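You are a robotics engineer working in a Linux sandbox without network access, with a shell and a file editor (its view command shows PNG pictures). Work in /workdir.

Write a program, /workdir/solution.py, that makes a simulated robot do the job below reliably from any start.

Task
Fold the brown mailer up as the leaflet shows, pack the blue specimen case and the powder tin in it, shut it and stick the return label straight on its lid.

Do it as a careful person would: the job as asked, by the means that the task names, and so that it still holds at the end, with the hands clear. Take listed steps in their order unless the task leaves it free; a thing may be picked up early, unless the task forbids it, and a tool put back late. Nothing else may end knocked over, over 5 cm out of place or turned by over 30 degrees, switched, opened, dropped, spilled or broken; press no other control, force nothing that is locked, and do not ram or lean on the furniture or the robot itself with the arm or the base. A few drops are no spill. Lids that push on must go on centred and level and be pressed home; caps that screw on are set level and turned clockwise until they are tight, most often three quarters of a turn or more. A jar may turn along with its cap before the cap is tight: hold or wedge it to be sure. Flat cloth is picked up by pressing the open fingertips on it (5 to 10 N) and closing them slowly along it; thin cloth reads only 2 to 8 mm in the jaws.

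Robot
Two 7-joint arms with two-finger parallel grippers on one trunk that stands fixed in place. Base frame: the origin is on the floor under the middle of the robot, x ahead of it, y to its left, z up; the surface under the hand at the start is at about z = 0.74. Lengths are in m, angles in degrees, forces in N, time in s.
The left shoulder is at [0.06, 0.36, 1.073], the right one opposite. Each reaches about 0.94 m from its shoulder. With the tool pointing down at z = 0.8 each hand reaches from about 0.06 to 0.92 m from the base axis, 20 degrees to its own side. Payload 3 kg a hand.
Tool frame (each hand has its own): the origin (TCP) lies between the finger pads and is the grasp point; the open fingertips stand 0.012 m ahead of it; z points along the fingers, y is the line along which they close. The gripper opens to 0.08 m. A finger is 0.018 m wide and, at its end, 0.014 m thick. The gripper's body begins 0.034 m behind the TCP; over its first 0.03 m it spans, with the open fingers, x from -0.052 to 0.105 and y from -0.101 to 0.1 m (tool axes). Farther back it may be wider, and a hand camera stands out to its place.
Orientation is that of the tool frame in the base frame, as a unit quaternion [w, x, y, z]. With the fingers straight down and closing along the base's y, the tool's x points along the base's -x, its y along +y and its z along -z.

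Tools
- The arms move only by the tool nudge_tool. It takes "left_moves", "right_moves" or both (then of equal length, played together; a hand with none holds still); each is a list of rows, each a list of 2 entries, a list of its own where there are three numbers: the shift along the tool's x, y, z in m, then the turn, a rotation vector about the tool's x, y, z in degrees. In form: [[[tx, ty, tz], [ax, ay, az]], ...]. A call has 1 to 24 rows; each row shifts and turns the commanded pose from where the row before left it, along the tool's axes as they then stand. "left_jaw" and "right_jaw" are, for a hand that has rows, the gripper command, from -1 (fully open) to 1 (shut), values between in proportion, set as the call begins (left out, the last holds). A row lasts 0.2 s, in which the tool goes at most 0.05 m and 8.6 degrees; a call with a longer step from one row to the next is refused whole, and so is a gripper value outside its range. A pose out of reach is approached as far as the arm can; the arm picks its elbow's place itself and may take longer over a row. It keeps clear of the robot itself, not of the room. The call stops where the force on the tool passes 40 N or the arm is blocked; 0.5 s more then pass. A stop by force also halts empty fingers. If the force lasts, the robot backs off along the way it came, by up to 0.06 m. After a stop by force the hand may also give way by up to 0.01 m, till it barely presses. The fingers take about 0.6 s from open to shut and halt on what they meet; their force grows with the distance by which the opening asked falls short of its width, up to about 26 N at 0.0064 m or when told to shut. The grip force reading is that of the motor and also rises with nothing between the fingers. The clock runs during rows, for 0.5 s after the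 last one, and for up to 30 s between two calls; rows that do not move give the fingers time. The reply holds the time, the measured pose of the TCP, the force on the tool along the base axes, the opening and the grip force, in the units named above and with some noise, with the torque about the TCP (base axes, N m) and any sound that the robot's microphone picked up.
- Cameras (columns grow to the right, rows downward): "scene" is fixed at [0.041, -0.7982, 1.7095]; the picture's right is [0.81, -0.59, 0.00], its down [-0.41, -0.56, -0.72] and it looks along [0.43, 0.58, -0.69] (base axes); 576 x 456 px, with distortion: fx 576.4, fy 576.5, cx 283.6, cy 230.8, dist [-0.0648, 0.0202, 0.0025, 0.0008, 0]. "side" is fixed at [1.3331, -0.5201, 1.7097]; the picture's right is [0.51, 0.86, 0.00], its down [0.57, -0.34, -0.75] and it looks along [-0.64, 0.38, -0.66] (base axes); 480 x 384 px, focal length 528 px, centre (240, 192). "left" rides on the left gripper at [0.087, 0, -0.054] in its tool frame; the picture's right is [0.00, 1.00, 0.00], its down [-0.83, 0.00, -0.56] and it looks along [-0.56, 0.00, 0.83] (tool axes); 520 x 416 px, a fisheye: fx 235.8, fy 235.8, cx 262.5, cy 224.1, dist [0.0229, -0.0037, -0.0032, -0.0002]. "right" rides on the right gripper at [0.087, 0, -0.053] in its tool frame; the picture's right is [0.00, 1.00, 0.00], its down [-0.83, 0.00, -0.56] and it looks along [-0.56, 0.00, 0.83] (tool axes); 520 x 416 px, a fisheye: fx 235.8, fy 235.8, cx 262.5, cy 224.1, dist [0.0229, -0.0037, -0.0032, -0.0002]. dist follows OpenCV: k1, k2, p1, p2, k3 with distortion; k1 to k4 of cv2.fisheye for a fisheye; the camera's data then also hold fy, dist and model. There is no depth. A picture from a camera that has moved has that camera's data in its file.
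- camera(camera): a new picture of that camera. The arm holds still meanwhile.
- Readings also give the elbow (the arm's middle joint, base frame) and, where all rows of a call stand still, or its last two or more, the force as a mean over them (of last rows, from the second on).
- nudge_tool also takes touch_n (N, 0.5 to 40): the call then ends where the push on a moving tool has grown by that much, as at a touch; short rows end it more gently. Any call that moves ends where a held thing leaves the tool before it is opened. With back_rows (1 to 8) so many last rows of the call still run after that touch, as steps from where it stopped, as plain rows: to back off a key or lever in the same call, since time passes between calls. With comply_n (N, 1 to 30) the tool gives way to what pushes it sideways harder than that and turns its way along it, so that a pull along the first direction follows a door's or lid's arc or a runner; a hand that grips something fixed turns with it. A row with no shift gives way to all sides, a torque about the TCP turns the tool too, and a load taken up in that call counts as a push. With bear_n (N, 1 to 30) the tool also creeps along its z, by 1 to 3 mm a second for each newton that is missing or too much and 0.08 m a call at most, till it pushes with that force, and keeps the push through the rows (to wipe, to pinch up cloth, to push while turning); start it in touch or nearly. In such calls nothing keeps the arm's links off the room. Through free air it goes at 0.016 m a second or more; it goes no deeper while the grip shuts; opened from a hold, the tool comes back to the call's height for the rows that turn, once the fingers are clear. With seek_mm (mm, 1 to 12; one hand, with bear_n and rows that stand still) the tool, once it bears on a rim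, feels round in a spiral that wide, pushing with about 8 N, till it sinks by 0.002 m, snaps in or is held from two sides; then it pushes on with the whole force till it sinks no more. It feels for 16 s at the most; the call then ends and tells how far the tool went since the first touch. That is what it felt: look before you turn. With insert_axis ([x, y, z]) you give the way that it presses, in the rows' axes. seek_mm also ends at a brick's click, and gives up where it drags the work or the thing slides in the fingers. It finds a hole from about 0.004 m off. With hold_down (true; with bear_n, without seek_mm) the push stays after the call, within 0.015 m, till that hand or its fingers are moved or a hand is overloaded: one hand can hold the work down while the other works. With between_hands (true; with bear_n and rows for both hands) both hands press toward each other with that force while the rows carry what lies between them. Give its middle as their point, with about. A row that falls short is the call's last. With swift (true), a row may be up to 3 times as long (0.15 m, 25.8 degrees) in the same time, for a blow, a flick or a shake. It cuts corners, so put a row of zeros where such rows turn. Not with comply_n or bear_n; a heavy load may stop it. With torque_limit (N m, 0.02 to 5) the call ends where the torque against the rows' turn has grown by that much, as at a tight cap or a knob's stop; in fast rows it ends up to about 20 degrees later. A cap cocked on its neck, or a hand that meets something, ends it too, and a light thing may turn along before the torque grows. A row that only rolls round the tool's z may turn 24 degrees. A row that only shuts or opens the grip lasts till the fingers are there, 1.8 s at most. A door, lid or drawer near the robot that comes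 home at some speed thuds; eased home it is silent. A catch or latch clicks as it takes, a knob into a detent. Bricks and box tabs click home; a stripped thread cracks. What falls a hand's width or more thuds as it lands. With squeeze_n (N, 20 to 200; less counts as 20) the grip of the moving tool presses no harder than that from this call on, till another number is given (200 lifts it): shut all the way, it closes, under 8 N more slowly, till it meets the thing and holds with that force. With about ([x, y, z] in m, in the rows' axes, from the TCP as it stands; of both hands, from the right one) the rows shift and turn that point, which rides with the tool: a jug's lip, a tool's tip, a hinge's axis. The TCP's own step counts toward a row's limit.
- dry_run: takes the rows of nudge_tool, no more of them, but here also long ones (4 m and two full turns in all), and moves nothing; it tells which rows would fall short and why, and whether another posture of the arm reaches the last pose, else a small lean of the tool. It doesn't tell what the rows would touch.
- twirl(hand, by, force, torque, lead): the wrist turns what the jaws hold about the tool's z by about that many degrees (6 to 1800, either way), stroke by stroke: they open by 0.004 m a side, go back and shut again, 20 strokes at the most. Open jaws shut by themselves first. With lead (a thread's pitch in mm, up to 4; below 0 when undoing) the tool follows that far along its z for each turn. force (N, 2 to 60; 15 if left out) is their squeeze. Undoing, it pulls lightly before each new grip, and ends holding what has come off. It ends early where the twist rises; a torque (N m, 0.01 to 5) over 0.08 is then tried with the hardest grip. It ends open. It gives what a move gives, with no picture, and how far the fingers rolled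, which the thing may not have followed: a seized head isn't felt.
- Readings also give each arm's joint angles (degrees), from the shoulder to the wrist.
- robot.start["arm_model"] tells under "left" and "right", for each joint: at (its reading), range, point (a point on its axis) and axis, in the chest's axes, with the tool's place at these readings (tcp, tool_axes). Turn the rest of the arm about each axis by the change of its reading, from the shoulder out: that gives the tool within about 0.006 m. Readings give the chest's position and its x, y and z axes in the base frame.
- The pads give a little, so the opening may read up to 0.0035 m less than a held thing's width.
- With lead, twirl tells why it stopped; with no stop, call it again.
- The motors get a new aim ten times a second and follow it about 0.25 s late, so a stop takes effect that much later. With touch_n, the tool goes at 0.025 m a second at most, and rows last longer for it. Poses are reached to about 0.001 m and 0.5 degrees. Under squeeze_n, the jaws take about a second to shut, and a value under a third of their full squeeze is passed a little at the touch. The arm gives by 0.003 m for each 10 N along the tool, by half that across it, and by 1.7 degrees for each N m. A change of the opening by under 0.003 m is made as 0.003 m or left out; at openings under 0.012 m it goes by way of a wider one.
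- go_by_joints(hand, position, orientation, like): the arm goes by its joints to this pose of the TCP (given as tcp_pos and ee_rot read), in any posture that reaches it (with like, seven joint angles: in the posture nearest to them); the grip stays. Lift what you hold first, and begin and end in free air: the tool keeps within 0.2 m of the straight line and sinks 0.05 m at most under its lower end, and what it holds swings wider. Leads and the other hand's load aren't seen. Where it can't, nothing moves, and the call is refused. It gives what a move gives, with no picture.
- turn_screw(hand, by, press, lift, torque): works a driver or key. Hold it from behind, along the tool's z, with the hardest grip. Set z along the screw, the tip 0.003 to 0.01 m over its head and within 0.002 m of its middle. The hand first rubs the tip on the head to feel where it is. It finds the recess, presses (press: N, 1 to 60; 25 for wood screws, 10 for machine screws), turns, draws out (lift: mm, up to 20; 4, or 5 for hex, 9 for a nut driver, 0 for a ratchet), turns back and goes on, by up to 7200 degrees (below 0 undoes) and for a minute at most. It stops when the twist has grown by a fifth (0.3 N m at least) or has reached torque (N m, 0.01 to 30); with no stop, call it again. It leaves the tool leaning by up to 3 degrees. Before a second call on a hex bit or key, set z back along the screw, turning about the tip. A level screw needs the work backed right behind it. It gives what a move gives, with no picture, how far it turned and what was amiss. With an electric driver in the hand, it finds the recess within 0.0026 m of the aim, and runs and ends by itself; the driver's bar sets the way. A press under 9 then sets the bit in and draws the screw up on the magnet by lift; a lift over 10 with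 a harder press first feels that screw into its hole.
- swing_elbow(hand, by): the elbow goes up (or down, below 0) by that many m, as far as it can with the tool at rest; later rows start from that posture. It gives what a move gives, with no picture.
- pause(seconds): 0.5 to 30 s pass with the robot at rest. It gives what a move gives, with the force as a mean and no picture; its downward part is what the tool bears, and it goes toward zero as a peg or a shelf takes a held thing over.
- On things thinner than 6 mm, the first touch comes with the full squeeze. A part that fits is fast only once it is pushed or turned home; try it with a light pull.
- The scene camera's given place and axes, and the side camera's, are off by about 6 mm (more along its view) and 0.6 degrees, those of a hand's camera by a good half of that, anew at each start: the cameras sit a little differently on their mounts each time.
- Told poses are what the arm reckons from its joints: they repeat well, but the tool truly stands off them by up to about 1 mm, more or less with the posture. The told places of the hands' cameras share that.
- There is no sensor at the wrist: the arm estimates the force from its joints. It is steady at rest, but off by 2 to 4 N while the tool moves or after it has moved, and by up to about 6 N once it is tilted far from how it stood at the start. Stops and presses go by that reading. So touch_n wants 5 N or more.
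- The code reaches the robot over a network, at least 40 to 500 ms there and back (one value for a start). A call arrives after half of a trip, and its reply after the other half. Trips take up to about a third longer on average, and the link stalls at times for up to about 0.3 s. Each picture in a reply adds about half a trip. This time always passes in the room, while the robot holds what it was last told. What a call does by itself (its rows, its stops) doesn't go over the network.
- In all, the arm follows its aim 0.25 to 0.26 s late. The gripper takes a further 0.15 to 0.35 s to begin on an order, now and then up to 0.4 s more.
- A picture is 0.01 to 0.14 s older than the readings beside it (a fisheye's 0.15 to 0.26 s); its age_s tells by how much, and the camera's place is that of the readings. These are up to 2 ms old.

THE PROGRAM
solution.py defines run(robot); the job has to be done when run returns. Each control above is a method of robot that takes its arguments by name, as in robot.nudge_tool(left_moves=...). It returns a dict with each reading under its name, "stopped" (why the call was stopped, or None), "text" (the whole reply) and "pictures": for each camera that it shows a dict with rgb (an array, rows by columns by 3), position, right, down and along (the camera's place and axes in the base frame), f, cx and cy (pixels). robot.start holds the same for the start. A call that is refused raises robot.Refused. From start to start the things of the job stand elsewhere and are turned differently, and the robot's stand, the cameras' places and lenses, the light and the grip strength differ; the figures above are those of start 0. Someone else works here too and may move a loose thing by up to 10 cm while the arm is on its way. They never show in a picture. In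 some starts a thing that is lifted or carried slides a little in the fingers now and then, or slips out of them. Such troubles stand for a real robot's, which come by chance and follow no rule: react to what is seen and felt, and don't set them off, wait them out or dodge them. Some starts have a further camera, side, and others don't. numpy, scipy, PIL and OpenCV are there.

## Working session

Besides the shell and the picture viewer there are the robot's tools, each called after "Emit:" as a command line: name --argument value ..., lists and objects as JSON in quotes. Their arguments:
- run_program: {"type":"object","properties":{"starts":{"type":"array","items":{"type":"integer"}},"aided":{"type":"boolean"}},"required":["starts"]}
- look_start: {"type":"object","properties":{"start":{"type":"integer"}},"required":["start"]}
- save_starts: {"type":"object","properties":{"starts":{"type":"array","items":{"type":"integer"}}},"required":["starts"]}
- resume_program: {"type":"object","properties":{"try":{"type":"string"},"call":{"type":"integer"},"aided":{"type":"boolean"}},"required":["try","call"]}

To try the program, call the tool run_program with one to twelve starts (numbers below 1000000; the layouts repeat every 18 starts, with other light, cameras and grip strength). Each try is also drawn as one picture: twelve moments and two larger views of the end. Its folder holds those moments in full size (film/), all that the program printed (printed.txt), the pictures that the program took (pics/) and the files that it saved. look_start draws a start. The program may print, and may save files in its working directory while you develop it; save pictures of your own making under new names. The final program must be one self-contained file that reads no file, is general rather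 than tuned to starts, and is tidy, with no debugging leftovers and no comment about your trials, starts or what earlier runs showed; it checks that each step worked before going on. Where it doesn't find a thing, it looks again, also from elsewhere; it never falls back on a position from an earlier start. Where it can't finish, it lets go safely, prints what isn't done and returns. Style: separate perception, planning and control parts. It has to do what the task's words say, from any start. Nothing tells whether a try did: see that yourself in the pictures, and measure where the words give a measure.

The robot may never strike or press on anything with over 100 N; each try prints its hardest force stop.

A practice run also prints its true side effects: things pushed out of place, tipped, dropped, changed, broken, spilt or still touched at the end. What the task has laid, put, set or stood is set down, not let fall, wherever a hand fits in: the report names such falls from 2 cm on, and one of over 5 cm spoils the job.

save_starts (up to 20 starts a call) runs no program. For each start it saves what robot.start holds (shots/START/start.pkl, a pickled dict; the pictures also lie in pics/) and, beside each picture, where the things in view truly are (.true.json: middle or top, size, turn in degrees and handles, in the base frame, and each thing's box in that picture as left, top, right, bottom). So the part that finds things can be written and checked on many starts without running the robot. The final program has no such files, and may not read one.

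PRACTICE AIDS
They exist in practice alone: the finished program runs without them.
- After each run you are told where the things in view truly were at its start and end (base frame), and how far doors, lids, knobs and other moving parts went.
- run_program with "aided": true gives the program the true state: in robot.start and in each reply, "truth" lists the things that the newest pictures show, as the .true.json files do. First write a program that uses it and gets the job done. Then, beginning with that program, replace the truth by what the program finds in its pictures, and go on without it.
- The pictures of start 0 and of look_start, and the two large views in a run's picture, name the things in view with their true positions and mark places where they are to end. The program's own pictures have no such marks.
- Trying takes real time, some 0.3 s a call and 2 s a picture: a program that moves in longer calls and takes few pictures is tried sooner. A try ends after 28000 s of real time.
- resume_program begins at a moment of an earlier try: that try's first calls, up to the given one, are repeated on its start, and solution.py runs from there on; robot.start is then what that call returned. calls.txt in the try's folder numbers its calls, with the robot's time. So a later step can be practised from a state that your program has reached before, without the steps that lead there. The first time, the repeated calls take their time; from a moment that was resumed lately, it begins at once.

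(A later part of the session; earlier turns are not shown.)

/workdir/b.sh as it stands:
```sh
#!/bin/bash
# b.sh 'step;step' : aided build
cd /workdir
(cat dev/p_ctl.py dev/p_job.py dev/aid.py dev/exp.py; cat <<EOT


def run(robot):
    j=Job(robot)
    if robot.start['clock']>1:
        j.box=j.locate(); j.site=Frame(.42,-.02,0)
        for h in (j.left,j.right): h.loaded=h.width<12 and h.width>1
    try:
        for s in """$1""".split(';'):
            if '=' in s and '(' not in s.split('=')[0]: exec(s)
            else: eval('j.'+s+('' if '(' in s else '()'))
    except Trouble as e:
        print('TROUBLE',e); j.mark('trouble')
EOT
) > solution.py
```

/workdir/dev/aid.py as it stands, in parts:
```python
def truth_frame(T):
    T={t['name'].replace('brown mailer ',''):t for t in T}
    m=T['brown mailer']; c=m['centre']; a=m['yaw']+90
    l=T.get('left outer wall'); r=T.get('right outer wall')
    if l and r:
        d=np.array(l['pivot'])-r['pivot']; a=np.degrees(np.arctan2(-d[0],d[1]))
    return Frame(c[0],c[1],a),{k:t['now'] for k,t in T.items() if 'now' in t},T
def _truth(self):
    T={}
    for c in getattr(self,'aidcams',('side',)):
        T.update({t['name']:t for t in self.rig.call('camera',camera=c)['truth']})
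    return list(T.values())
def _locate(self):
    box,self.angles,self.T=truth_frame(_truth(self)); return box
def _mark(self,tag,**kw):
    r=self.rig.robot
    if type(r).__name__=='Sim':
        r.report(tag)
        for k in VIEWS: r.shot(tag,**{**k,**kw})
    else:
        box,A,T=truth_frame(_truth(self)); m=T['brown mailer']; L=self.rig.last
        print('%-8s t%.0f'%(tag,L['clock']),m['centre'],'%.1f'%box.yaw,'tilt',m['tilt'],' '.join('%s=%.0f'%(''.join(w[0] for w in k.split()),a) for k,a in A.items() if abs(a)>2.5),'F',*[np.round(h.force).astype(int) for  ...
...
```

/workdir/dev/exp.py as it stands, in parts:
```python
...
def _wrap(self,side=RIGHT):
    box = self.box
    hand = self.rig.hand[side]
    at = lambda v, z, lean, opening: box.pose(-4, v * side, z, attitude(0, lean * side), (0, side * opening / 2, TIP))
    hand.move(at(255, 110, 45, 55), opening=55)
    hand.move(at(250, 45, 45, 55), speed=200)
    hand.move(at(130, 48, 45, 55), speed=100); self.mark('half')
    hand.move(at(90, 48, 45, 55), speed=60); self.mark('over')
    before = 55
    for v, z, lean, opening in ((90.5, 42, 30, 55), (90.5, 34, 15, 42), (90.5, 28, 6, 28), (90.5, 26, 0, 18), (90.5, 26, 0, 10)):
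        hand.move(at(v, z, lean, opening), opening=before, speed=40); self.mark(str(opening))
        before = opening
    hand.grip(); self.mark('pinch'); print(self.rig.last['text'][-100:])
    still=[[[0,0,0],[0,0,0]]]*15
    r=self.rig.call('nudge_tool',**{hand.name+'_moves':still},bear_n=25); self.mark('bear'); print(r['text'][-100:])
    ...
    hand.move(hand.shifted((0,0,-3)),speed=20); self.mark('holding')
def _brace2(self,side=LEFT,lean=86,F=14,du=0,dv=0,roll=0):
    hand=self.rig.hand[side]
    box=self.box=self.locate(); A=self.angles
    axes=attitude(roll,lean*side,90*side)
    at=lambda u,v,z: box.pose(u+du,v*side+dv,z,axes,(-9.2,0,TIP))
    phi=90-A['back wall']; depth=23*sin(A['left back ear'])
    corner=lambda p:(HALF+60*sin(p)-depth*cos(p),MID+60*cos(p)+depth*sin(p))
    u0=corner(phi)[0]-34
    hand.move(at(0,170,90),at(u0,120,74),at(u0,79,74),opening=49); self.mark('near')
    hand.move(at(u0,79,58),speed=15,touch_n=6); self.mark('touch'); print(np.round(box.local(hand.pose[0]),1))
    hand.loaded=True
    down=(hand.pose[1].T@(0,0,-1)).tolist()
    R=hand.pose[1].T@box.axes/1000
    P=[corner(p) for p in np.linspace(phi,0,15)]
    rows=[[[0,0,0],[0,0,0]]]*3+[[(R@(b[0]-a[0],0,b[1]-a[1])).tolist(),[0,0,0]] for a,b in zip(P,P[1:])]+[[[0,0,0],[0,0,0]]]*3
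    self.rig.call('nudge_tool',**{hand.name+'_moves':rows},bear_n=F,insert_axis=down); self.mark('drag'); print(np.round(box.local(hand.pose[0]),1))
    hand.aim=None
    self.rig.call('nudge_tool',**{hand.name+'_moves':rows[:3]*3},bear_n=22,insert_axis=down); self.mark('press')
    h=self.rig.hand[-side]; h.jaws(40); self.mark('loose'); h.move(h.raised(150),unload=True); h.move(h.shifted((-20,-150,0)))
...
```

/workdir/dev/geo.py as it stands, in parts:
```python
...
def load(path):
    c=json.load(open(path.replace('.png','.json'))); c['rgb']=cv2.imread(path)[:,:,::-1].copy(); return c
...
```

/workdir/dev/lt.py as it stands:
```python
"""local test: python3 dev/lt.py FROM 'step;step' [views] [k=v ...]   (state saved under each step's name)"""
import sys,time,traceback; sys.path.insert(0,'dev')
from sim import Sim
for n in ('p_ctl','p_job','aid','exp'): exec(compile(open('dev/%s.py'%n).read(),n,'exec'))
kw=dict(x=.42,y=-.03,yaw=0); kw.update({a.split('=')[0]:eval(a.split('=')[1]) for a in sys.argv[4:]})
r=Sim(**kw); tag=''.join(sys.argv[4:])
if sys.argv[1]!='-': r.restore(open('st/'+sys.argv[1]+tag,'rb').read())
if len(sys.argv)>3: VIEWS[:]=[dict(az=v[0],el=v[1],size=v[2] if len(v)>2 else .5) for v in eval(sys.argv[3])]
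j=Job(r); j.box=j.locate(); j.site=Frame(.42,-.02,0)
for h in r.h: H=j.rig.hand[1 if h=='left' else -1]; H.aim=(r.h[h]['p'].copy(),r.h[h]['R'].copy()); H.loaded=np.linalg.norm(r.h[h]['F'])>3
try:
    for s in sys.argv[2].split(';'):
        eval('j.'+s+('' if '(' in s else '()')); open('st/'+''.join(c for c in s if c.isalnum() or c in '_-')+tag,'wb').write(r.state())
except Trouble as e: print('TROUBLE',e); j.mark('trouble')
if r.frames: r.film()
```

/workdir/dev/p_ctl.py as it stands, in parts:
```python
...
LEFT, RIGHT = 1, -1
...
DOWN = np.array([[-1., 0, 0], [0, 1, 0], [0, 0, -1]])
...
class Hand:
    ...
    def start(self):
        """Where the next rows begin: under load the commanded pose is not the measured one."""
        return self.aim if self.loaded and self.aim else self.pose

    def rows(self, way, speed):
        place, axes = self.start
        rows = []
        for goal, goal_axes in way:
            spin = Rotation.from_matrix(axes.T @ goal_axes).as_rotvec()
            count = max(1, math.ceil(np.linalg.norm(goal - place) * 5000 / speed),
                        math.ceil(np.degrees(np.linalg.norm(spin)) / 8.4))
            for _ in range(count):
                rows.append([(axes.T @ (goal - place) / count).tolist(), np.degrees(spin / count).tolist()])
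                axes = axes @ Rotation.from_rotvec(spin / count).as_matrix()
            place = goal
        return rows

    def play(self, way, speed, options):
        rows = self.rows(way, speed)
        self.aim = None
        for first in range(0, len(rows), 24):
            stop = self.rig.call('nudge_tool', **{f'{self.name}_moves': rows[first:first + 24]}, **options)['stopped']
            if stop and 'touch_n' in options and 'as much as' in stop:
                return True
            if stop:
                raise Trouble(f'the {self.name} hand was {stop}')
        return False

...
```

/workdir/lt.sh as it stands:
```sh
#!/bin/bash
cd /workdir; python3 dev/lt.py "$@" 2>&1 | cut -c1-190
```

View /workdir/v/a.png

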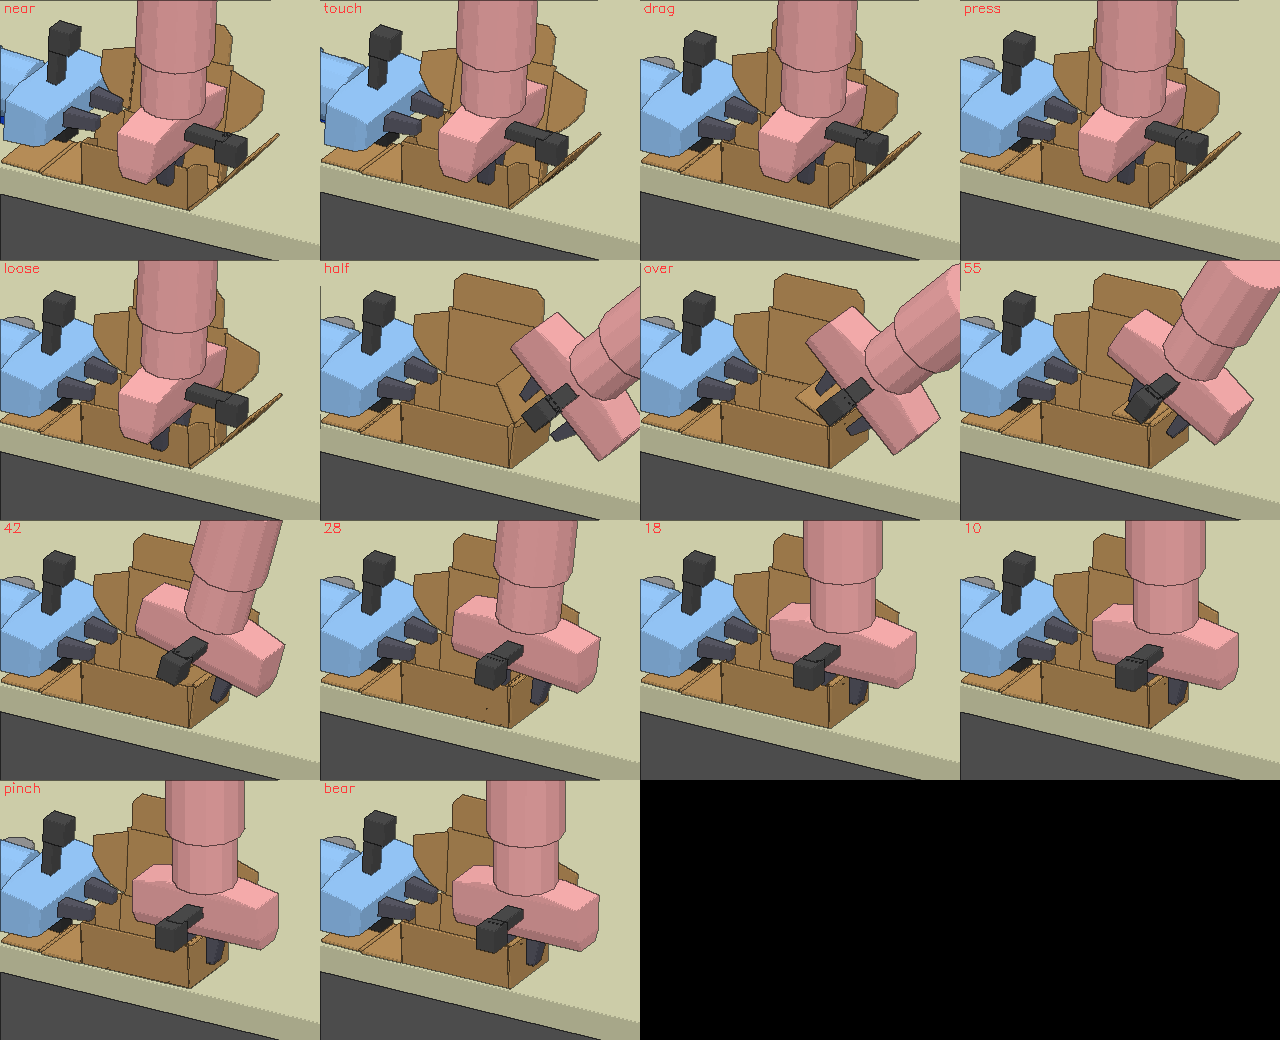

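```bash
cd /workdir; grep -n "" runs/027_start0/printed.txt | cut -c1-120 | sed -n 8,24p; awk '$2>95 && $2<135' runs/027_start0/calls.txt
sed -i 's/def _brace2(self,side=LEFT,lean=86,F=14,du=0,dv=0,roll=0)/def _brace2(self,side=LEFT,lean=88,F=14,du=0,dv=0,roll=1.5)/; s/at(0,170,90),at(u0,120,74),at(u0,79,74)/at(0,170,90),at(u0,120,71),at(u0,80,71)/; s/at(u0,79,58)/at(u0,80,58)/' dev/exp.py;  ./lt.sh ears1 "brace2;wrap" "[]" | grep -v '^    '
```

```text
8:0        t68 [0.426, -0.022, 0.742] -0.6 tilt 0 fw=33 bw=66 F [0 2 2] [4 1 0] w 60.1 2.9
9:hold     t75 [0.425, -0.022, 0.742] -1.0 tilt 0 fw=33 F [-1  4 19] [ 6  1 -2] w 60.1 2.9
10:88       t78 [0.427, -0.022, 0.741] -0.3 tilt 0 fw=86 bw=66 F [ 0  3 19] [ 0 -2  8] w 60.1 2.9
11:behind   t87 [0.427, -0.022, 0.742] -0.7 tilt 0 fw=44 bw=66 F [ 0  4 19] [1 2 0] w 60.1 0.0
12:143      t97 [0.431, -0.022, 0.741] 0.7 tilt 0 fw=135 bw=66 F [ 1  2 19] [-2  1  2] w 60.1 0.0
13:free     t100 [0.431, -0.022, 0.742] 0.3 tilt 0 fw=76 bw=66 F [ 2  2 18] [0 0 1] w 60.1 0.0
14:holding  t109 [0.429, -0.022, 0.742] -0.0 tilt 0 fw=90 bw=66 F [ 1  2 17] [-2 -1  9] w 60.1 2.9
15:before   t121 [0.429, -0.022, 0.742] 0.3 tilt 0 fw=90 bw=66 F [-2  1  2] [0 0 6] w 80.1 2.9
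16:90       t124 [0.43, -0.022, 0.742] -0.3 tilt 0 lfe=89 fw=90 bw=66 F [0 5 3] [-1  0  8] w 80.1 2.9
17:150      t130 [0.429, -0.022, 0.741] 0.3 tilt 0 lfe=150 fw=90 bw=66 F [0 2 2] [-2 -1  8] w 80.1 2.9
18:front ear t134 [0.429, -0.022, 0.742] 0.3 tilt 0 fw=90 lfe=86 bw=66 F [-1  2  4] [-2  0 10] w 80.1 2.9
19:behind   t136 [0.429, -0.022, 0.741] 0.3 tilt 0 fw=90 lfe=86 bw=66 F [-3  2  2] [-2  0 10] w 80.1 2.9
20:60       t139 [0.428, -0.021, 0.741] 0.6 tilt 0 lfe=86 fw=90 lbe=57 bw=82 F [1 3 2] [-1  0  7] w 80.1 2.9
21:top      t144 [0.429, -0.022, 0.741] -0.0 tilt 0 lfe=86 fw=90 lbe=122 bw=77 F [0 3 4] [-1  0  6] w 80.1 2.9
22:back ear t148 [0.429, -0.022, 0.742] 0.3 tilt 0 fw=90 lfe=86 lbe=69 bw=73 F [-1  1  3] [-2 -1  8] w 80.1 2.9
23:holding  t165 [0.429, -0.02, 0.742] 0.0 tilt 0 lfe=86 fw=90 lbe=69 bw=70 F [ 0  2 14] [1 1 0] w 2.9 39.8
24:before   t175 [0.429, -0.02, 0.742] 0.7 tilt 0 lfe=86 fw=90 lbe=69 bw=70 F [ 1  3 15] [ 2 -3  4] w 2.9 79.8
51 96.8 s pause
52 97.1 s camera
53 100.3 s nudge_tool
54 100.6 s camera
55 101.1 s camera
56 104.9 s nudge_tool
57 106.3 s nudge_tool
58 108.3 s nudge_tool
59 109.4 s nudge_tool
60 109.7 s camera
61 111.4 s nudge_tool
62 118.7 s nudge_tool
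63 119.7 s nudge_tool
64 120.8 s nudge_tool
65 121.1 s camera
66 124.3 s nudge_tool
67 124.6 s camera
68 127.2 s nudge_tool
69 130.0 s pause
70 130.3 s camera
71 133.6 s nudge_tool
72 133.9 s camera
near       t158 [ 0.425 -0.019  0.742] -89.5 tilt 0.1 fw=88 bw=74 lfe=83 lbe=67 rfe=84 rbe=70 row=45 rwt=5 gap88
touch      t159 [ 0.425 -0.019  0.742] -89.4 tilt 0.1 fw=88 bw=75 lfe=83 lbe=66 rfe=84 rbe=70 row=45 rwt=5 gap89
[14.2 92.  75.4]
drag       t164 [ 0.425 -0.019  0.742] -89.5 tilt 0.1 fw=88 bw=91 lfe=82 lbe=66 rfe=84 rbe=86 row=45 rwt=5 gap88
[-3.4 92.2 71.8]
press      t166 [ 0.425 -0.019  0.742] -89.5 tilt 0.1 fw=88 bw=91 lfe=82 lbe=66 rfe=84 rbe=86 row=45 rwt=5 gap88
loose      t167 [ 0.425 -0.019  0.742] -89.5 tilt 0.1 fw=87 bw=92 lfe=82 lbe=66 rfe=84 rbe=86 row=44 rwt=5 gap87
half       t175 [ 0.426 -0.019  0.743] -89.4 tilt 0.9 fw=87 bw=91 l=-15 lfe=83 lbe=68 rfe=89 rbe=89 rlw=5 row=86 rwt=18 riw=10 gap164
over       t177 [ 0.426 -0.019  0.742] -89.3 tilt 0.1 fw=86 bw=91 l=-15 lfe=80 lbe=66 rfe=89 rbe=90 rlw=5 row=89 rwt=37 riw=30 gap124
55         t178 [ 0.426 -0.019  0.742] -89.3 tilt 0.1 fw=87 bw=91 l=-15 lfe=81 lbe=66 rfe=89 rbe=90 rlw=5 row=88 rwt=49 riw=43 gap106
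42         t178 [ 0.426 -0.019  0.742] -89.3 tilt 0.1 fw=87 bw=91 l=-12 lfe=80 lbe=66 rfe=89 rbe=89 rlw=11 row=87 rwt=62 riw=58 gap72
28         t179 [ 0.426 -0.019  0.742] -89.2 tilt 0.1 fw=87 bw=91 l=-12 lfe=80 lbe=66 rfe=89 rbe=89 rlw=11 row=87 rwt=65 riw=78 gap62
18         t180 [ 0.426 -0.019  0.742] -89.2 tilt 0.1 fw=87 bw=91 l=-12 lfe=81 lbe=66 rfe=89 rbe=90 rlw=11 row=89 rwt=70 riw=91 gap59
10         t181 [ 0.426 -0.019  0.742] -89.2 tilt 0.6 fw=87 bw=91 l=-13 lfe=82 lbe=67 rfe=90 rbe=90 rlw=10 row=89 rwt=73 riw=101 gap64
pinch      t182 [ 0.426 -0.019  0.743] -89.1 tilt 0.7 fw=87 bw=91 l=-13 lfe=82 lbe=67 rfe=90 rbe=90 rlw=10 row=90 rwt=78 riw=102 gap64
a click
bear       t185 [ 0.426 -0.019  0.742] -89.1 tilt 0.1 fw=87 bw=91 l=-13 lfe=79 lbe=66 rfe=90 rbe=90 rlw=9 row=90 rwt=89 riw=92 gap63
```

```bash
cd /workdir; sed -i 's/roll=1.5)/roll=0.8)/; s/box.pose(-4, v \* side, z, attitude(0, lean \* side)/box.pose(-12, v * side, z, attitude(0, lean * side)/' dev/exp.py;  ./lt.sh ears1 "brace2;wrap" "[]" | tail -22;  ./b.sh "aid=j.aidcams=('side','scene');left.move(j.left.raised(130));hold(1,35,60,53);ears(-1);lift(-1);hold(-1,4,56,52,2);let_go(1);ears(1);brace2;wrap"; tail -14 solution.py
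```

```text
loose      t167 [ 0.425 -0.019  0.742] -89.2 tilt 0.1 fw=87 bw=88 lfe=81 lbe=66 rfe=84 rbe=83 row=44 rwt=5 gap87
       front wall~R f 52.0, L f~L front ear 10.0, L back ear~L f 14.2, R cam~R inner wall 0.1
half       t175 [ 0.425 -0.019  0.742] -89.1 tilt 0.1 fw=87 bw=88 lfe=82 lbe=66 rfe=89 rbe=89 row=84 rwt=22 riw=11 gap163
       L f~L front ear 10.6, L back ear~L f 12.7, R f~R inner wall 1.2
over       t177 [ 0.425 -0.019  0.742] -89.2 tilt 0.1 fw=87 bw=88 lfe=82 lbe=66 rfe=89 rbe=89 row=89 rwt=39 riw=28 gap123
       L f~L front ear 11.0, L back ear~L f 12.2, R f~R inner wall 1.4, R f~R outer wall 1.4
55         t178 [ 0.425 -0.019  0.742] -89.2 tilt 0.1 fw=87 bw=88 lfe=82 lbe=66 rfe=89 rbe=89 row=88 rwt=49 riw=44 gap106
       L f~L front ear 10.4, L back ear~L f 12.1, R f~R outer wall 2.0, R f~R inner wall 1.3
42         t178 [ 0.425 -0.019  0.742] -89.3 tilt 0.1 fw=87 bw=89 lfe=82 lbe=65 rfe=89 rbe=89 row=83 rwt=60 riw=62 gap72
       L f~L front ear 10.5, L back ear~L f 12.2, R f~R inner wall 2.3
28         t179 [ 0.425 -0.019  0.742] -89.3 tilt 0.1 fw=87 bw=89 lfe=82 lbe=65 rfe=89 rbe=89 row=88 rwt=68 riw=76 gap62
       L f~L front ear 10.6, L back ear~L f 11.8, R f~R inner wall 6.0, R f~R outer wall 5.6
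18         t180 [ 0.425 -0.019  0.742] -89.3 tilt 0.1 fw=87 bw=89 lfe=82 lbe=65 rfe=89 rbe=89 row=89 rwt=77 riw=84 gap60
       L f~L front ear 10.4, L back ear~L f 11.8, R f~R inner wall 2.7
10         t181 [ 0.425 -0.019  0.742] -89.3 tilt 0.2 fw=88 bw=89 lfe=82 lbe=66 rfe=90 rbe=90 row=89 rwt=77 riw=96 gap64
       L f~L front ear 10.9, L back ear~L f 11.6, R f~R inner wall 3.4
pinch      t182 [ 0.425 -0.019  0.742] -89.3 tilt 0.5 fw=88 bw=89 lfe=83 lbe=66 rfe=90 rbe=90 row=90 rwt=81 riw=100 gap64
       L f~L front ear 11.2, L back ear~L f 11.7, R f~R inner wall 28.0, R f~R outer wall 26.7
a click
bear       t185 [ 0.425 -0.018  0.742] -89.5 tilt 0.1 fw=87 bw=89 lfe=82 lbe=65 rfe=90 rbe=90 row=89 rwt=91 riw=90 gap63
       L f~L front ear 12.0, L back ear~L f 13.3, R f~R outer wall 25.8, R f~R inner wall 30.3

Job.lift=_lift


def run(robot):
    j=Job(robot)
    if robot.start['clock']>1:
        j.box=j.locate(); j.site=Frame(.42,-.02,0)
        for h in (j.left,j.right): h.loaded=h.width<12 and h.width>1
    try:
        for s in """aid=j.aidcams=('side','scene');left.move(j.left.raised(130));hold(1,35,60,53);ears(-1);lift(-1);hold(-1,4,56,52,2);let_go(1);ears(1);brace2;wrap""".split(';'):
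            if '=' in s and '(' not in s.split('=')[0]: exec(s)
            else: eval('j.'+s+('' if '(' in s else '()'))
    except Trouble as e:
        print('TROUBLE',e); j.mark('trouble')
```

```bash
cd /workdir; python3 - <<'EOF'
s=open('dev/aid.py').read()
s=s.replace("box,self.angles,self.T=truth_frame(_truth(self)); return box","box,A,self.T=truth_frame(_truth(self)); self.angles={**getattr(self,'angles',{}),**A}; return box")
s=s.replace("m=T['brown mailer']; L=self.rig.last","m=T['brown mailer']; L=self.rig.last; self.angles={**getattr(self,'angles',{}),**A}")
open('dev/aid.py','w').write(s)
EOF
./b.sh "left.move(j.left.raised(130));hold(1,35,60,53);ears(-1);lift(-1);hold(-1,4,56,52,2);let_go(1);ears(1);brace2;wrap"; python3 -c "import solution"
```

```text
(no output)
```

Emit:
resume_program --try "027_start0" --call 54 --aided true

```text
start 0: the program ran to its end; ended at 179 s after 53 calls; force stops 0; side effects: parcel front is still touched; picture: runs/030_start0/film.png
truly, at the start (base frame, m): brown mailer middle [0.535, -0.007, 0.741], turned -93.0 degrees; blue specimen case middle [0.519, 0.277, 0.749], turned -102.0 degrees; brown mailer inside top [0.539, -0.007, 0.743], turned -93.0 degrees; powder tin middle [0.634, 0.325, 0.749], turned -96.0 degrees; return label middle [0.531, -0.348, 0.816], turned -86.0 degrees; brown mailer right wall top middle [0.526, -0.162, 0.741], turned to -0.0 degrees (shut 90.0, open 0.0); brown mailer right outer wall middle [0.528, -0.127, 0.741], turned to -0.0 degrees (shut 90.0, open 0.0); brown mailer right inner wall middle [0.524, -0.196, 0.741], turned to -0.0 degrees (shut 90.0, open 0.0); brown mailer right front ear middle [0.447, -0.11, 0.741], turned to -0.0 degrees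 (shut 90.0, open 0.0); brown mailer right back ear middle [0.61, -0.119, 0.741], turned to 0.0 degrees (shut 90.0, open 0.0); label feeder middle [0.574, -0.346, 0.777], turned -86.0 degrees; brown mailer left inner wall middle [0.545, 0.181, 0.741], turned to -0.0 degrees (shut 90.0, open 0.0); brown mailer front wall middle [0.452, -0.002, 0.741], turned to 0.0 degrees (shut 90.0, open 0.0); brown mailer back wall middle [0.618, -0.012, 0.741], turned to -0.0 degrees (shut 90.0, open 0.0); brown mailer left wall top middle [0.543, 0.147, 0.741], turned to -0.0 degrees (shut 90.0, open 0.0); brown mailer right lid wing middle [0.693, -0.116, 0.741], turned to 0.0 degrees (shut 90.0, open 0.0)
truly, at the end (base frame, m): brown mailer middle [0.43, -0.02, 0.742], turned -89.0 degrees; blue specimen case middle [0.519, 0.277, 0.749], turned -102.0 degrees; brown mailer inside top [0.434, -0.02, 0.743], turned -89.0 degrees; powder tin middle [0.634, 0.325, 0.749], turned -96.0 degrees; return label middle [0.531, -0.348, 0.816], turned -86.0 degrees; brown mailer left front ear middle [0.376, 0.087, 0.772], turned to -1.2 degrees (shut 90.0, open 0.0); brown mailer front wall middle [0.377, -0.021, 0.773], turned to 87.8 degrees (shut 90.0, open 0.0); brown mailer left outer wall middle [0.429, 0.1, 0.742], turned to 0.7 degrees (shut 90.0, open 0.0); brown mailer left wall top middle [0.428, 0.135, 0.742], turned to -0.2 degrees (shut 90.0, open 0.0); brown mailer right inner wall middle [0.432, -0.179, 0.813], turned to 1.3 degrees (shut 90.0, open 0.0); brown mailer left back ear middle [0.493, 0.088, 0.769], turned to 0.0 degrees (shut 90.0, open 0.0); brown mailer back wall middle [0.495, -0.02, 0.77], turned to 65.5 degrees (shut 90.0, open 0.0); brown mailer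 right front ear middle [0.401, -0.107, 0.772], turned to 86.4 degrees (shut 90.0, open 0.0); brown mailer right wall top middle [0.431, -0.156, 0.788], turned to 1.2 degrees (shut 90.0, open 0.0); brown mailer left inner wall middle [0.428, 0.168, 0.743], turned to 0.1 degrees (shut 90.0, open 0.0); brown mailer right outer wall middle [0.431, -0.131, 0.764], turned to 44.6 degrees (shut 90.0, open 0.0)
truly, parts that move: brown mailer right wall top turns from 90 (shut) to 0 (open) degrees: -0 at the start, -0.1 to 7.7 on the way, 1.2 at the end; brown mailer right outer wall turns from 90 (shut) to 0 (open) degrees: -0 at the start, -3.3 to 88.1 on the way, 44.6 at the end; brown mailer right inner wall turns from 90 (shut) to 0 (open) degrees: -0 at the start, -0 to 6.8 on the way, 1.3 at the end; brown mailer right front ear turns from 90 (shut) to 0 (open) degrees: -0 at the start, -1.2 to 151.3 on the way, 86.4 at the end; brown mailer right back ear turns from 90 (shut) to 0 (open) degrees: 0 at the start, 0 to 119 on the way, 88.3 at the end; brown mailer left inner wall turns from 90 (shut) to 0 (open) degrees: -0 at the start, -0 to 0.2 on the way, 0.1 at the end; brown mailer front wall turns from 90 (shut) to 0 (open) degrees: 0 at the start, -46 to 135.3 on the way, 87.8 at the end; brown mailer back wall turns from 90 (shut) to 0 (open) degrees: -0 at the start, -0 to 137.8 on the way, 65.5 at the end
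holding  t111 [0.43, -0.02, 0.742] 1.0 tilt 0 fw=90 bw=66 F [-1  3 12] [0 1 2] w 2.9 0.0
before   t120 [0.43, -0.02, 0.742] 1.0 tilt 0 fw=90 bw=66 F [-3  1 10] [ 0 -1  3] w 2.9 80.1
90       t123 [0.431, -0.019, 0.742] 1.3 tilt 0 rfe=88 fw=90 bw=66 F [-3  1 10] [-1 -3  5] w 2.9 79.8
150      t129 [0.431, -0.02, 0.741] 1.0 tilt 0 rfe=151 fw=90 bw=66 F [-3  1 10] [ 1 -1  2] w 2.9 80.1
front ear t132 [0.431, -0.02, 0.741] 1.0 tilt 0 fw=90 rfe=86 bw=66 F [-3  2 10] [ 2 -2  3] w 2.9 80.1
behind   t134 [0.431, -0.02, 0.741] 1.0 tilt 0 fw=90 rfe=86 F [-3  2 10] [ 1 -2  2] w 2.9 80.1
60       t137 [0.43, -0.02, 0.741] 1.0 tilt 0 rfe=86 rbe=57 fw=90 bw=82 F [-2  3 11] [ 1 -4  4] w 2.9 80.1
top      t143 [0.431, -0.02, 0.742] 1.0 tilt 0 rfe=86 fw=90 rbe=119 bw=76 F [-2  3 10] [ 1 -3  4] w 2.9 80.1
back ear t146 [0.431, -0.02, 0.742] 1.0 tilt 0 fw=90 rfe=86 rbe=67 bw=73 F [-1  3 10] [ 2 -2  2] w 2.9 80.1
pitched  t150 [0.434, -0.02, 0.761] 1.0 tilt 22 fw=92 bw=71 rfe=86 F [-3  0  1] [ 2 -1  2] w 2.9 80.1
under    t152 [0.434, -0.02, 0.761] 0.7 tilt 22 fw=92 riw=5 rwt=5 bw=70 row=8 rfe=86 F [0 2 1] [ 2 -4  3] w 2.9 80.1
down     t155 [0.433, -0.019, 0.742] 1.6 tilt 0 fw=77 riw=7 rwt=8 row=17 rfe=86 bw=70 F [0 2 9] [ 1 -2  3] w 3.1 79.8
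arc      t158 [0.432, -0.02, 0.742] 1.0 tilt 0 fw=77 riw=6 rwt=7 rfe=86 row=62 bw=66 F [0 3 7] [ 1 -3  4] w 2.9 80.1
low      t160 [0.432, -0.02, 0.742] 1.0 tilt 0 fw=78 rfe=86 rwt=3 row=42 bw=66 rbe=67 F [0 5 9] [ 2 -2  4] w 2.9 80.1
60       t162 [0.432, -0.02, 0.742] 1.0 tilt 0 fw=78 rfe=86 row=58 rbe=72 bw=66 F [0 5 8] [ 3 -3  2] w 2.9 80.1
up       t166 [0.432, -0.02, 0.742] 1.0 tilt 0 rfe=89 fw=78 row=88 rbe=88 bw=65 F [ 0  5 10] [ 2 -4  4] w 2.9 80.1
back     t169 [0.431, -0.02, 0.742] 1.0 tilt 0 fw=78 bw=65 rfe=86 F [-1  2  9] [1 0 3] w 2.9 80.1
TROUBLE the right hand fell 71 mm short
trouble  t178 [0.43, -0.02, 0.742] 0.6 tilt 0 fw=88 bw=66 rfe=86 row=45 F [-3  4 11] [0 1 2] w 2.9 49.9
```

View /workdir/runs/030_start0/film.png

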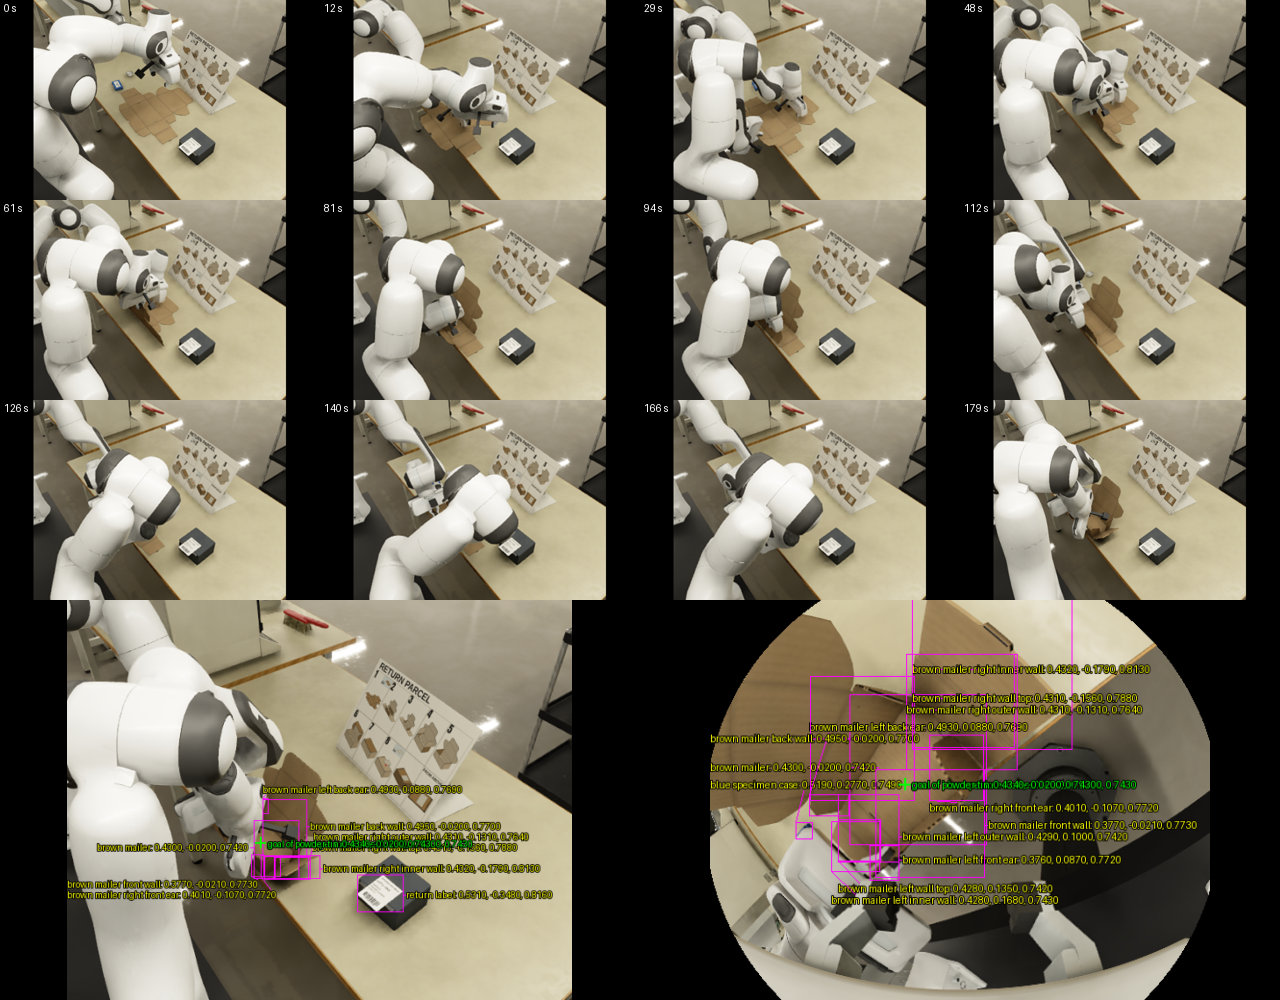

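```bash
cd /workdir; tail -12 runs/030_start0/calls.txt; python3 - <<'EOF'
import pickle,numpy as np
st=pickle.load(open('shots/0/start.pkl','rb'))
for h in ('left','right'):
    m=st['arm_model'][h]
    print(h,{k:v for k,v in m.items() if k!='joints'})
    for j in m['joints']: print(j)
EOF
```

```text
96 162.4 s camera
97 164.2 s nudge_tool
98 166.0 s pause
99 166.3 s camera
100 168.9 s nudge_tool
101 169.2 s camera
102 170.6 s nudge_tool
103 170.9 s camera
104 176.4 s nudge_tool
105 177.5 s nudge_tool
106 178.5 s nudge_tool
107 178.8 s camera
left {'at': [0.6, -1.55, -0.11, 123.35, -0.01, 58.2, 0.51], 'range': [[-164.0, 164.0], [-99.0, 99.0], [-164.0, 164.0], [6.0, 174.0], [-164.0, 164.0], [-33.0, 179.0], [-209.0, 119.0]], 'point': [[0.06, 0.36, 0.0], [0.06, 0.36, 0.0], [0.0515, 0.3601, 0.3159], [0.1339, 0.3594, 0.3181], [0.5037, 0.3563, 0.1858], [0.5037, 0.3563, 0.1858], [0.5917, 0.3555, 0.0788]], 'axis': [[0.0, 0.0, -1.0], [0.0104, 0.9999, 0.0], [0.027, -0.0003, -0.9996], [0.0085, 1.0, -0.0001], [-0.8498, 0.0072, 0.5271], [0.0085, 1.0, 0.0001], [0.0001, -0.0001, 1.0]], 'slides': [False, False, False, False, False, False, False], 'tcp': [0.5917, 0.3555, -0.0212], 'tool_axes': [[-1.0, -0.0004, 0.0001], [-0.0004, 1.0, 0.0001], [-0.0001, 0.0001, -1.0]]}Traceback (most recent call last):
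  File "<stdin>", line 6, in <module>
KeyError: 'joints'
```

```bash
cd /workdir; sed -i "s/print('TROUBLE',e); j.mark('trouble')/print('TROUBLE',e,j.rig.last['text'][:400]); j.mark('trouble')/" b.sh; ./b.sh "let_go(1);hold(-1,4,56,52,2);ears(1);brace2;wrap"; python3 -c "import solution"
```

```text
(no output)
```

Emit:
resume_program --try "030_start0" --call 103 --aided true

```text
start 0: the program ran to its end; ended at 185 s after 9 calls; force stops 0; side effects: none; picture: runs/031_start0/film.png
truly, at the start (base frame, m): brown mailer middle [0.535, -0.007, 0.741], turned -93.0 degrees; blue specimen case middle [0.519, 0.277, 0.749], turned -102.0 degrees; brown mailer inside top [0.539, -0.007, 0.743], turned -93.0 degrees; powder tin middle [0.634, 0.325, 0.749], turned -96.0 degrees; return label middle [0.531, -0.348, 0.816], turned -86.0 degrees; brown mailer right wall top middle [0.526, -0.162, 0.741], turned to -0.0 degrees (shut 90.0, open 0.0); brown mailer right outer wall middle [0.528, -0.127, 0.741], turned to -0.0 degrees (shut 90.0, open 0.0); brown mailer right inner wall middle [0.524, -0.196, 0.741], turned to -0.0 degrees (shut 90.0, open 0.0); brown mailer right front ear middle [0.447, -0.11, 0.741], turned to -0.0 degrees (shut 90.0, open 0.0); brown mailer right back ear middle [0.61, -0.119, 0.741], turned to 0.0 degrees (shut 90.0, open 0.0); label feeder middle [0.574, -0.346, 0.777], turned -86.0 degrees; brown mailer left inner wall middle [0.545, 0.181, 0.741], turned to -0.0 degrees (shut 90.0, open 0.0); brown mailer front wall middle [0.452, -0.002, 0.741], turned to 0.0 degrees (shut 90.0, open 0.0); brown mailer back wall middle [0.618, -0.012, 0.741], turned to -0.0 degrees (shut 90.0, open 0.0);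 brown mailer left wall top middle [0.543, 0.147, 0.741], turned to -0.0 degrees (shut 90.0, open 0.0); brown mailer right lid wing middle [0.693, -0.116, 0.741], turned to 0.0 degrees (shut 90.0, open 0.0)
truly, at the end (base frame, m): brown mailer middle [0.43, -0.02, 0.741], turned -89.0 degrees; blue specimen case middle [0.519, 0.277, 0.749], turned -102.0 degrees; brown mailer inside top [0.434, -0.02, 0.743], turned -89.0 degrees; powder tin middle [0.634, 0.325, 0.749], turned -96.0 degrees; return label middle [0.531, -0.348, 0.816], turned -86.0 degrees; brown mailer right inner wall middle [0.432, -0.179, 0.813], turned to 1.3 degrees (shut 90.0, open 0.0); brown mailer left front ear middle [0.37, 0.087, 0.771], turned to -1.2 degrees (shut 90.0, open 0.0); brown mailer right front ear middle [0.394, -0.107, 0.776], turned to 86.4 degrees (shut 90.0, open 0.0); brown mailer right wall top middle [0.431, -0.156, 0.788], turned to 1.3 degrees (shut 90.0, open 0.0); brown mailer left inner wall middle [0.428, 0.169, 0.743], turned to 0.1 degrees (shut 90.0, open 0.0); brown mailer left wall top middle [0.428, 0.135, 0.742], turned to -0.2 degrees (shut 90.0, open 0.0); brown mailer right outer wall middle [0.431, -0.131, 0.764], turned to 44.7 degrees (shut 90.0, open 0.0); brown mailer left outer wall middle [0.429, 0.1, 0.742], turned to 0.7 degrees (shut 90.0, open 0.0); brown mailer front wall middle [0.371, -0.021, 0.772], turned to 76.6 degrees (shut 90.0, open 0.0); brown mailer right back ear middle [0.476, -0.113, 0.777], turned to 66.9 degrees (shut 90.0, open 0.0); brown mailer right lid wing middle [0.529, -0.119, 0.844], turned to 0.1 degrees (shut 90.0, open 0.0)
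truly, parts that move: brown mailer right wall top turns from 90 (shut) to 0 (open) degrees: -0 at the start, -0 to 7.7 on the way, 1.3 at the end; brown mailer right outer wall turns from 90 (shut) to 0 (open) degrees: -0 at the start, -0 to 88.1 on the way, 44.7 at the end; brown mailer right inner wall turns from 90 (shut) to 0 (open) degrees: -0 at the start, -0 to 6.8 on the way, 1.3 at the end; brown mailer right front ear turns from 90 (shut) to 0 (open) degrees: -0 at the start, -1.2 to 151.3 on the way, 86.4 at the end; brown mailer right back ear turns from 90 (shut) to 0 (open) degrees: 0 at the start, 0 to 119 on the way, 66.9 at the end; brown mailer left inner wall turns from 90 (shut) to 0 (open) degrees: -0 at the start, -0 to 0.2 on the way, 0.1 at the end; brown mailer front wall turns from 90 (shut) to 0 (open) degrees: 0 at the start, 0 to 91.7 on the way, 76.6 at the end; brown mailer back wall turns from 90 (shut) to 0 (open) degrees: -0 at the start, -0 to 81.9 on the way, 65.5 at the end
TROUBLE the right hand fell 72 mm short clock: 184.6
left_tcp_pos: [0.3566, 0.1677, 0.8684]
left_ee_rot: [0.227, 0.673, 0.674, -0.202]
left_ft_force: [-4.2, 0.1, 2.7]
left_wrist_torque: [-0.09, -0.29, 0.3]
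left_gripper_width: 0.0398
left_grasp_force: 0.0
left_joint angles: [-10.3, -9.4, 39.6, 164.3, 89.0, 34.8, -141.7]
left_elbow: [0.0811, 0.3099, 1.395]
right_tcp_pos: [0.3577, -0.1253, 0.8996]
right_ee_rot: [-0.142, 0.906, -0.388, 0.08
trouble  t185 [0.43, -0.02, 0.741] 0.7 tilt 0 rfe=86 row=45 fw=77 rbe=67 F [-4  0  3] [ 1 -1  0] w 39.8 49.9
```

```bash
cd /workdir; python3 - <<'EOF'
s=open('dev/p_ctl.py').read()
a=s.index("    def rows(self, way, speed):"); b=s.index("    def play(self")
s=s[:a]+'''    def lean_and_yaw(self, axes):
        """Splits an attitude so that going between two never winds the wrist past its end."""
        lean = Rotation.align_vectors([-axes[:, 2]], [(0, 0, 1)])[0]
        flat = lean.inv().as_matrix() @ axes @ DOWN
        yaw = math.atan2(flat[1, 0], flat[0, 0])
        if self.side == LEFT and yaw > 0.75 * math.pi:
            yaw -= 2 * math.pi
        return np.append(lean.as_rotvec(), yaw)

    def rows(self, way, speed):
        place, axes = self.start
        rows = []
        for goal, goal_axes in way:
            first, last = self.lean_and_yaw(axes), self.lean_and_yaw(goal_axes)
            count = max(1, math.ceil(np.linalg.norm(goal - place) * 5000 / speed))
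            while True:
                steps = np.linspace(first, last, count + 1)
                turns = (Rotation.from_rotvec(steps[:, :3]) * Rotation.from_rotvec(steps[:, 3:] * (0, 0, 1))
                         * Rotation.from_matrix(DOWN))
                spins = (turns[:-1].inv() * turns[1:]).as_rotvec(degrees=True)
                if np.linalg.norm(spins, axis=1).max() < 8.5:
                    break
                count += 1
            shifts = turns[:-1].inv().apply((goal - place) / count)
            rows += np.stack([shifts, spins], axis=1).tolist()
            place, axes = goal, goal_axes
        return rows

'''+s[b:]
open('dev/p_ctl.py','w').write(s)
EOF
python3 -c "import scipy; print(scipy.__version__)"; ./lt.sh lift-1 "let_go(1);hold(-1,4,56,52,2);ears(1);brace2;wrap" "[]" | grep -v '^    ' | tail -5;  ./b.sh "let_go(1);hold(-1,4,56,52,2);ears(1);brace2;wrap"
```

```text
1.16.1
10         t181 [ 0.425 -0.018  0.742] -87.4 tilt 0.3 fw=86 bw=89 lfe=77 lbe=67 rfe=90 rbe=90 row=89 rwt=78 riw=96 gap64
pinch      t182 [ 0.425 -0.018  0.742] -87.4 tilt 0.5 fw=86 bw=89 lfe=78 lbe=67 rfe=90 rbe=90 row=90 rwt=81 riw=100 gap64
a click
bear       t185 [ 0.425 -0.018  0.742] -87.7 tilt 0.1 fw=86 bw=89 lfe=76 lbe=65 rfe=90 rbe=90 row=90 rwt=90 riw=90 gap63
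```

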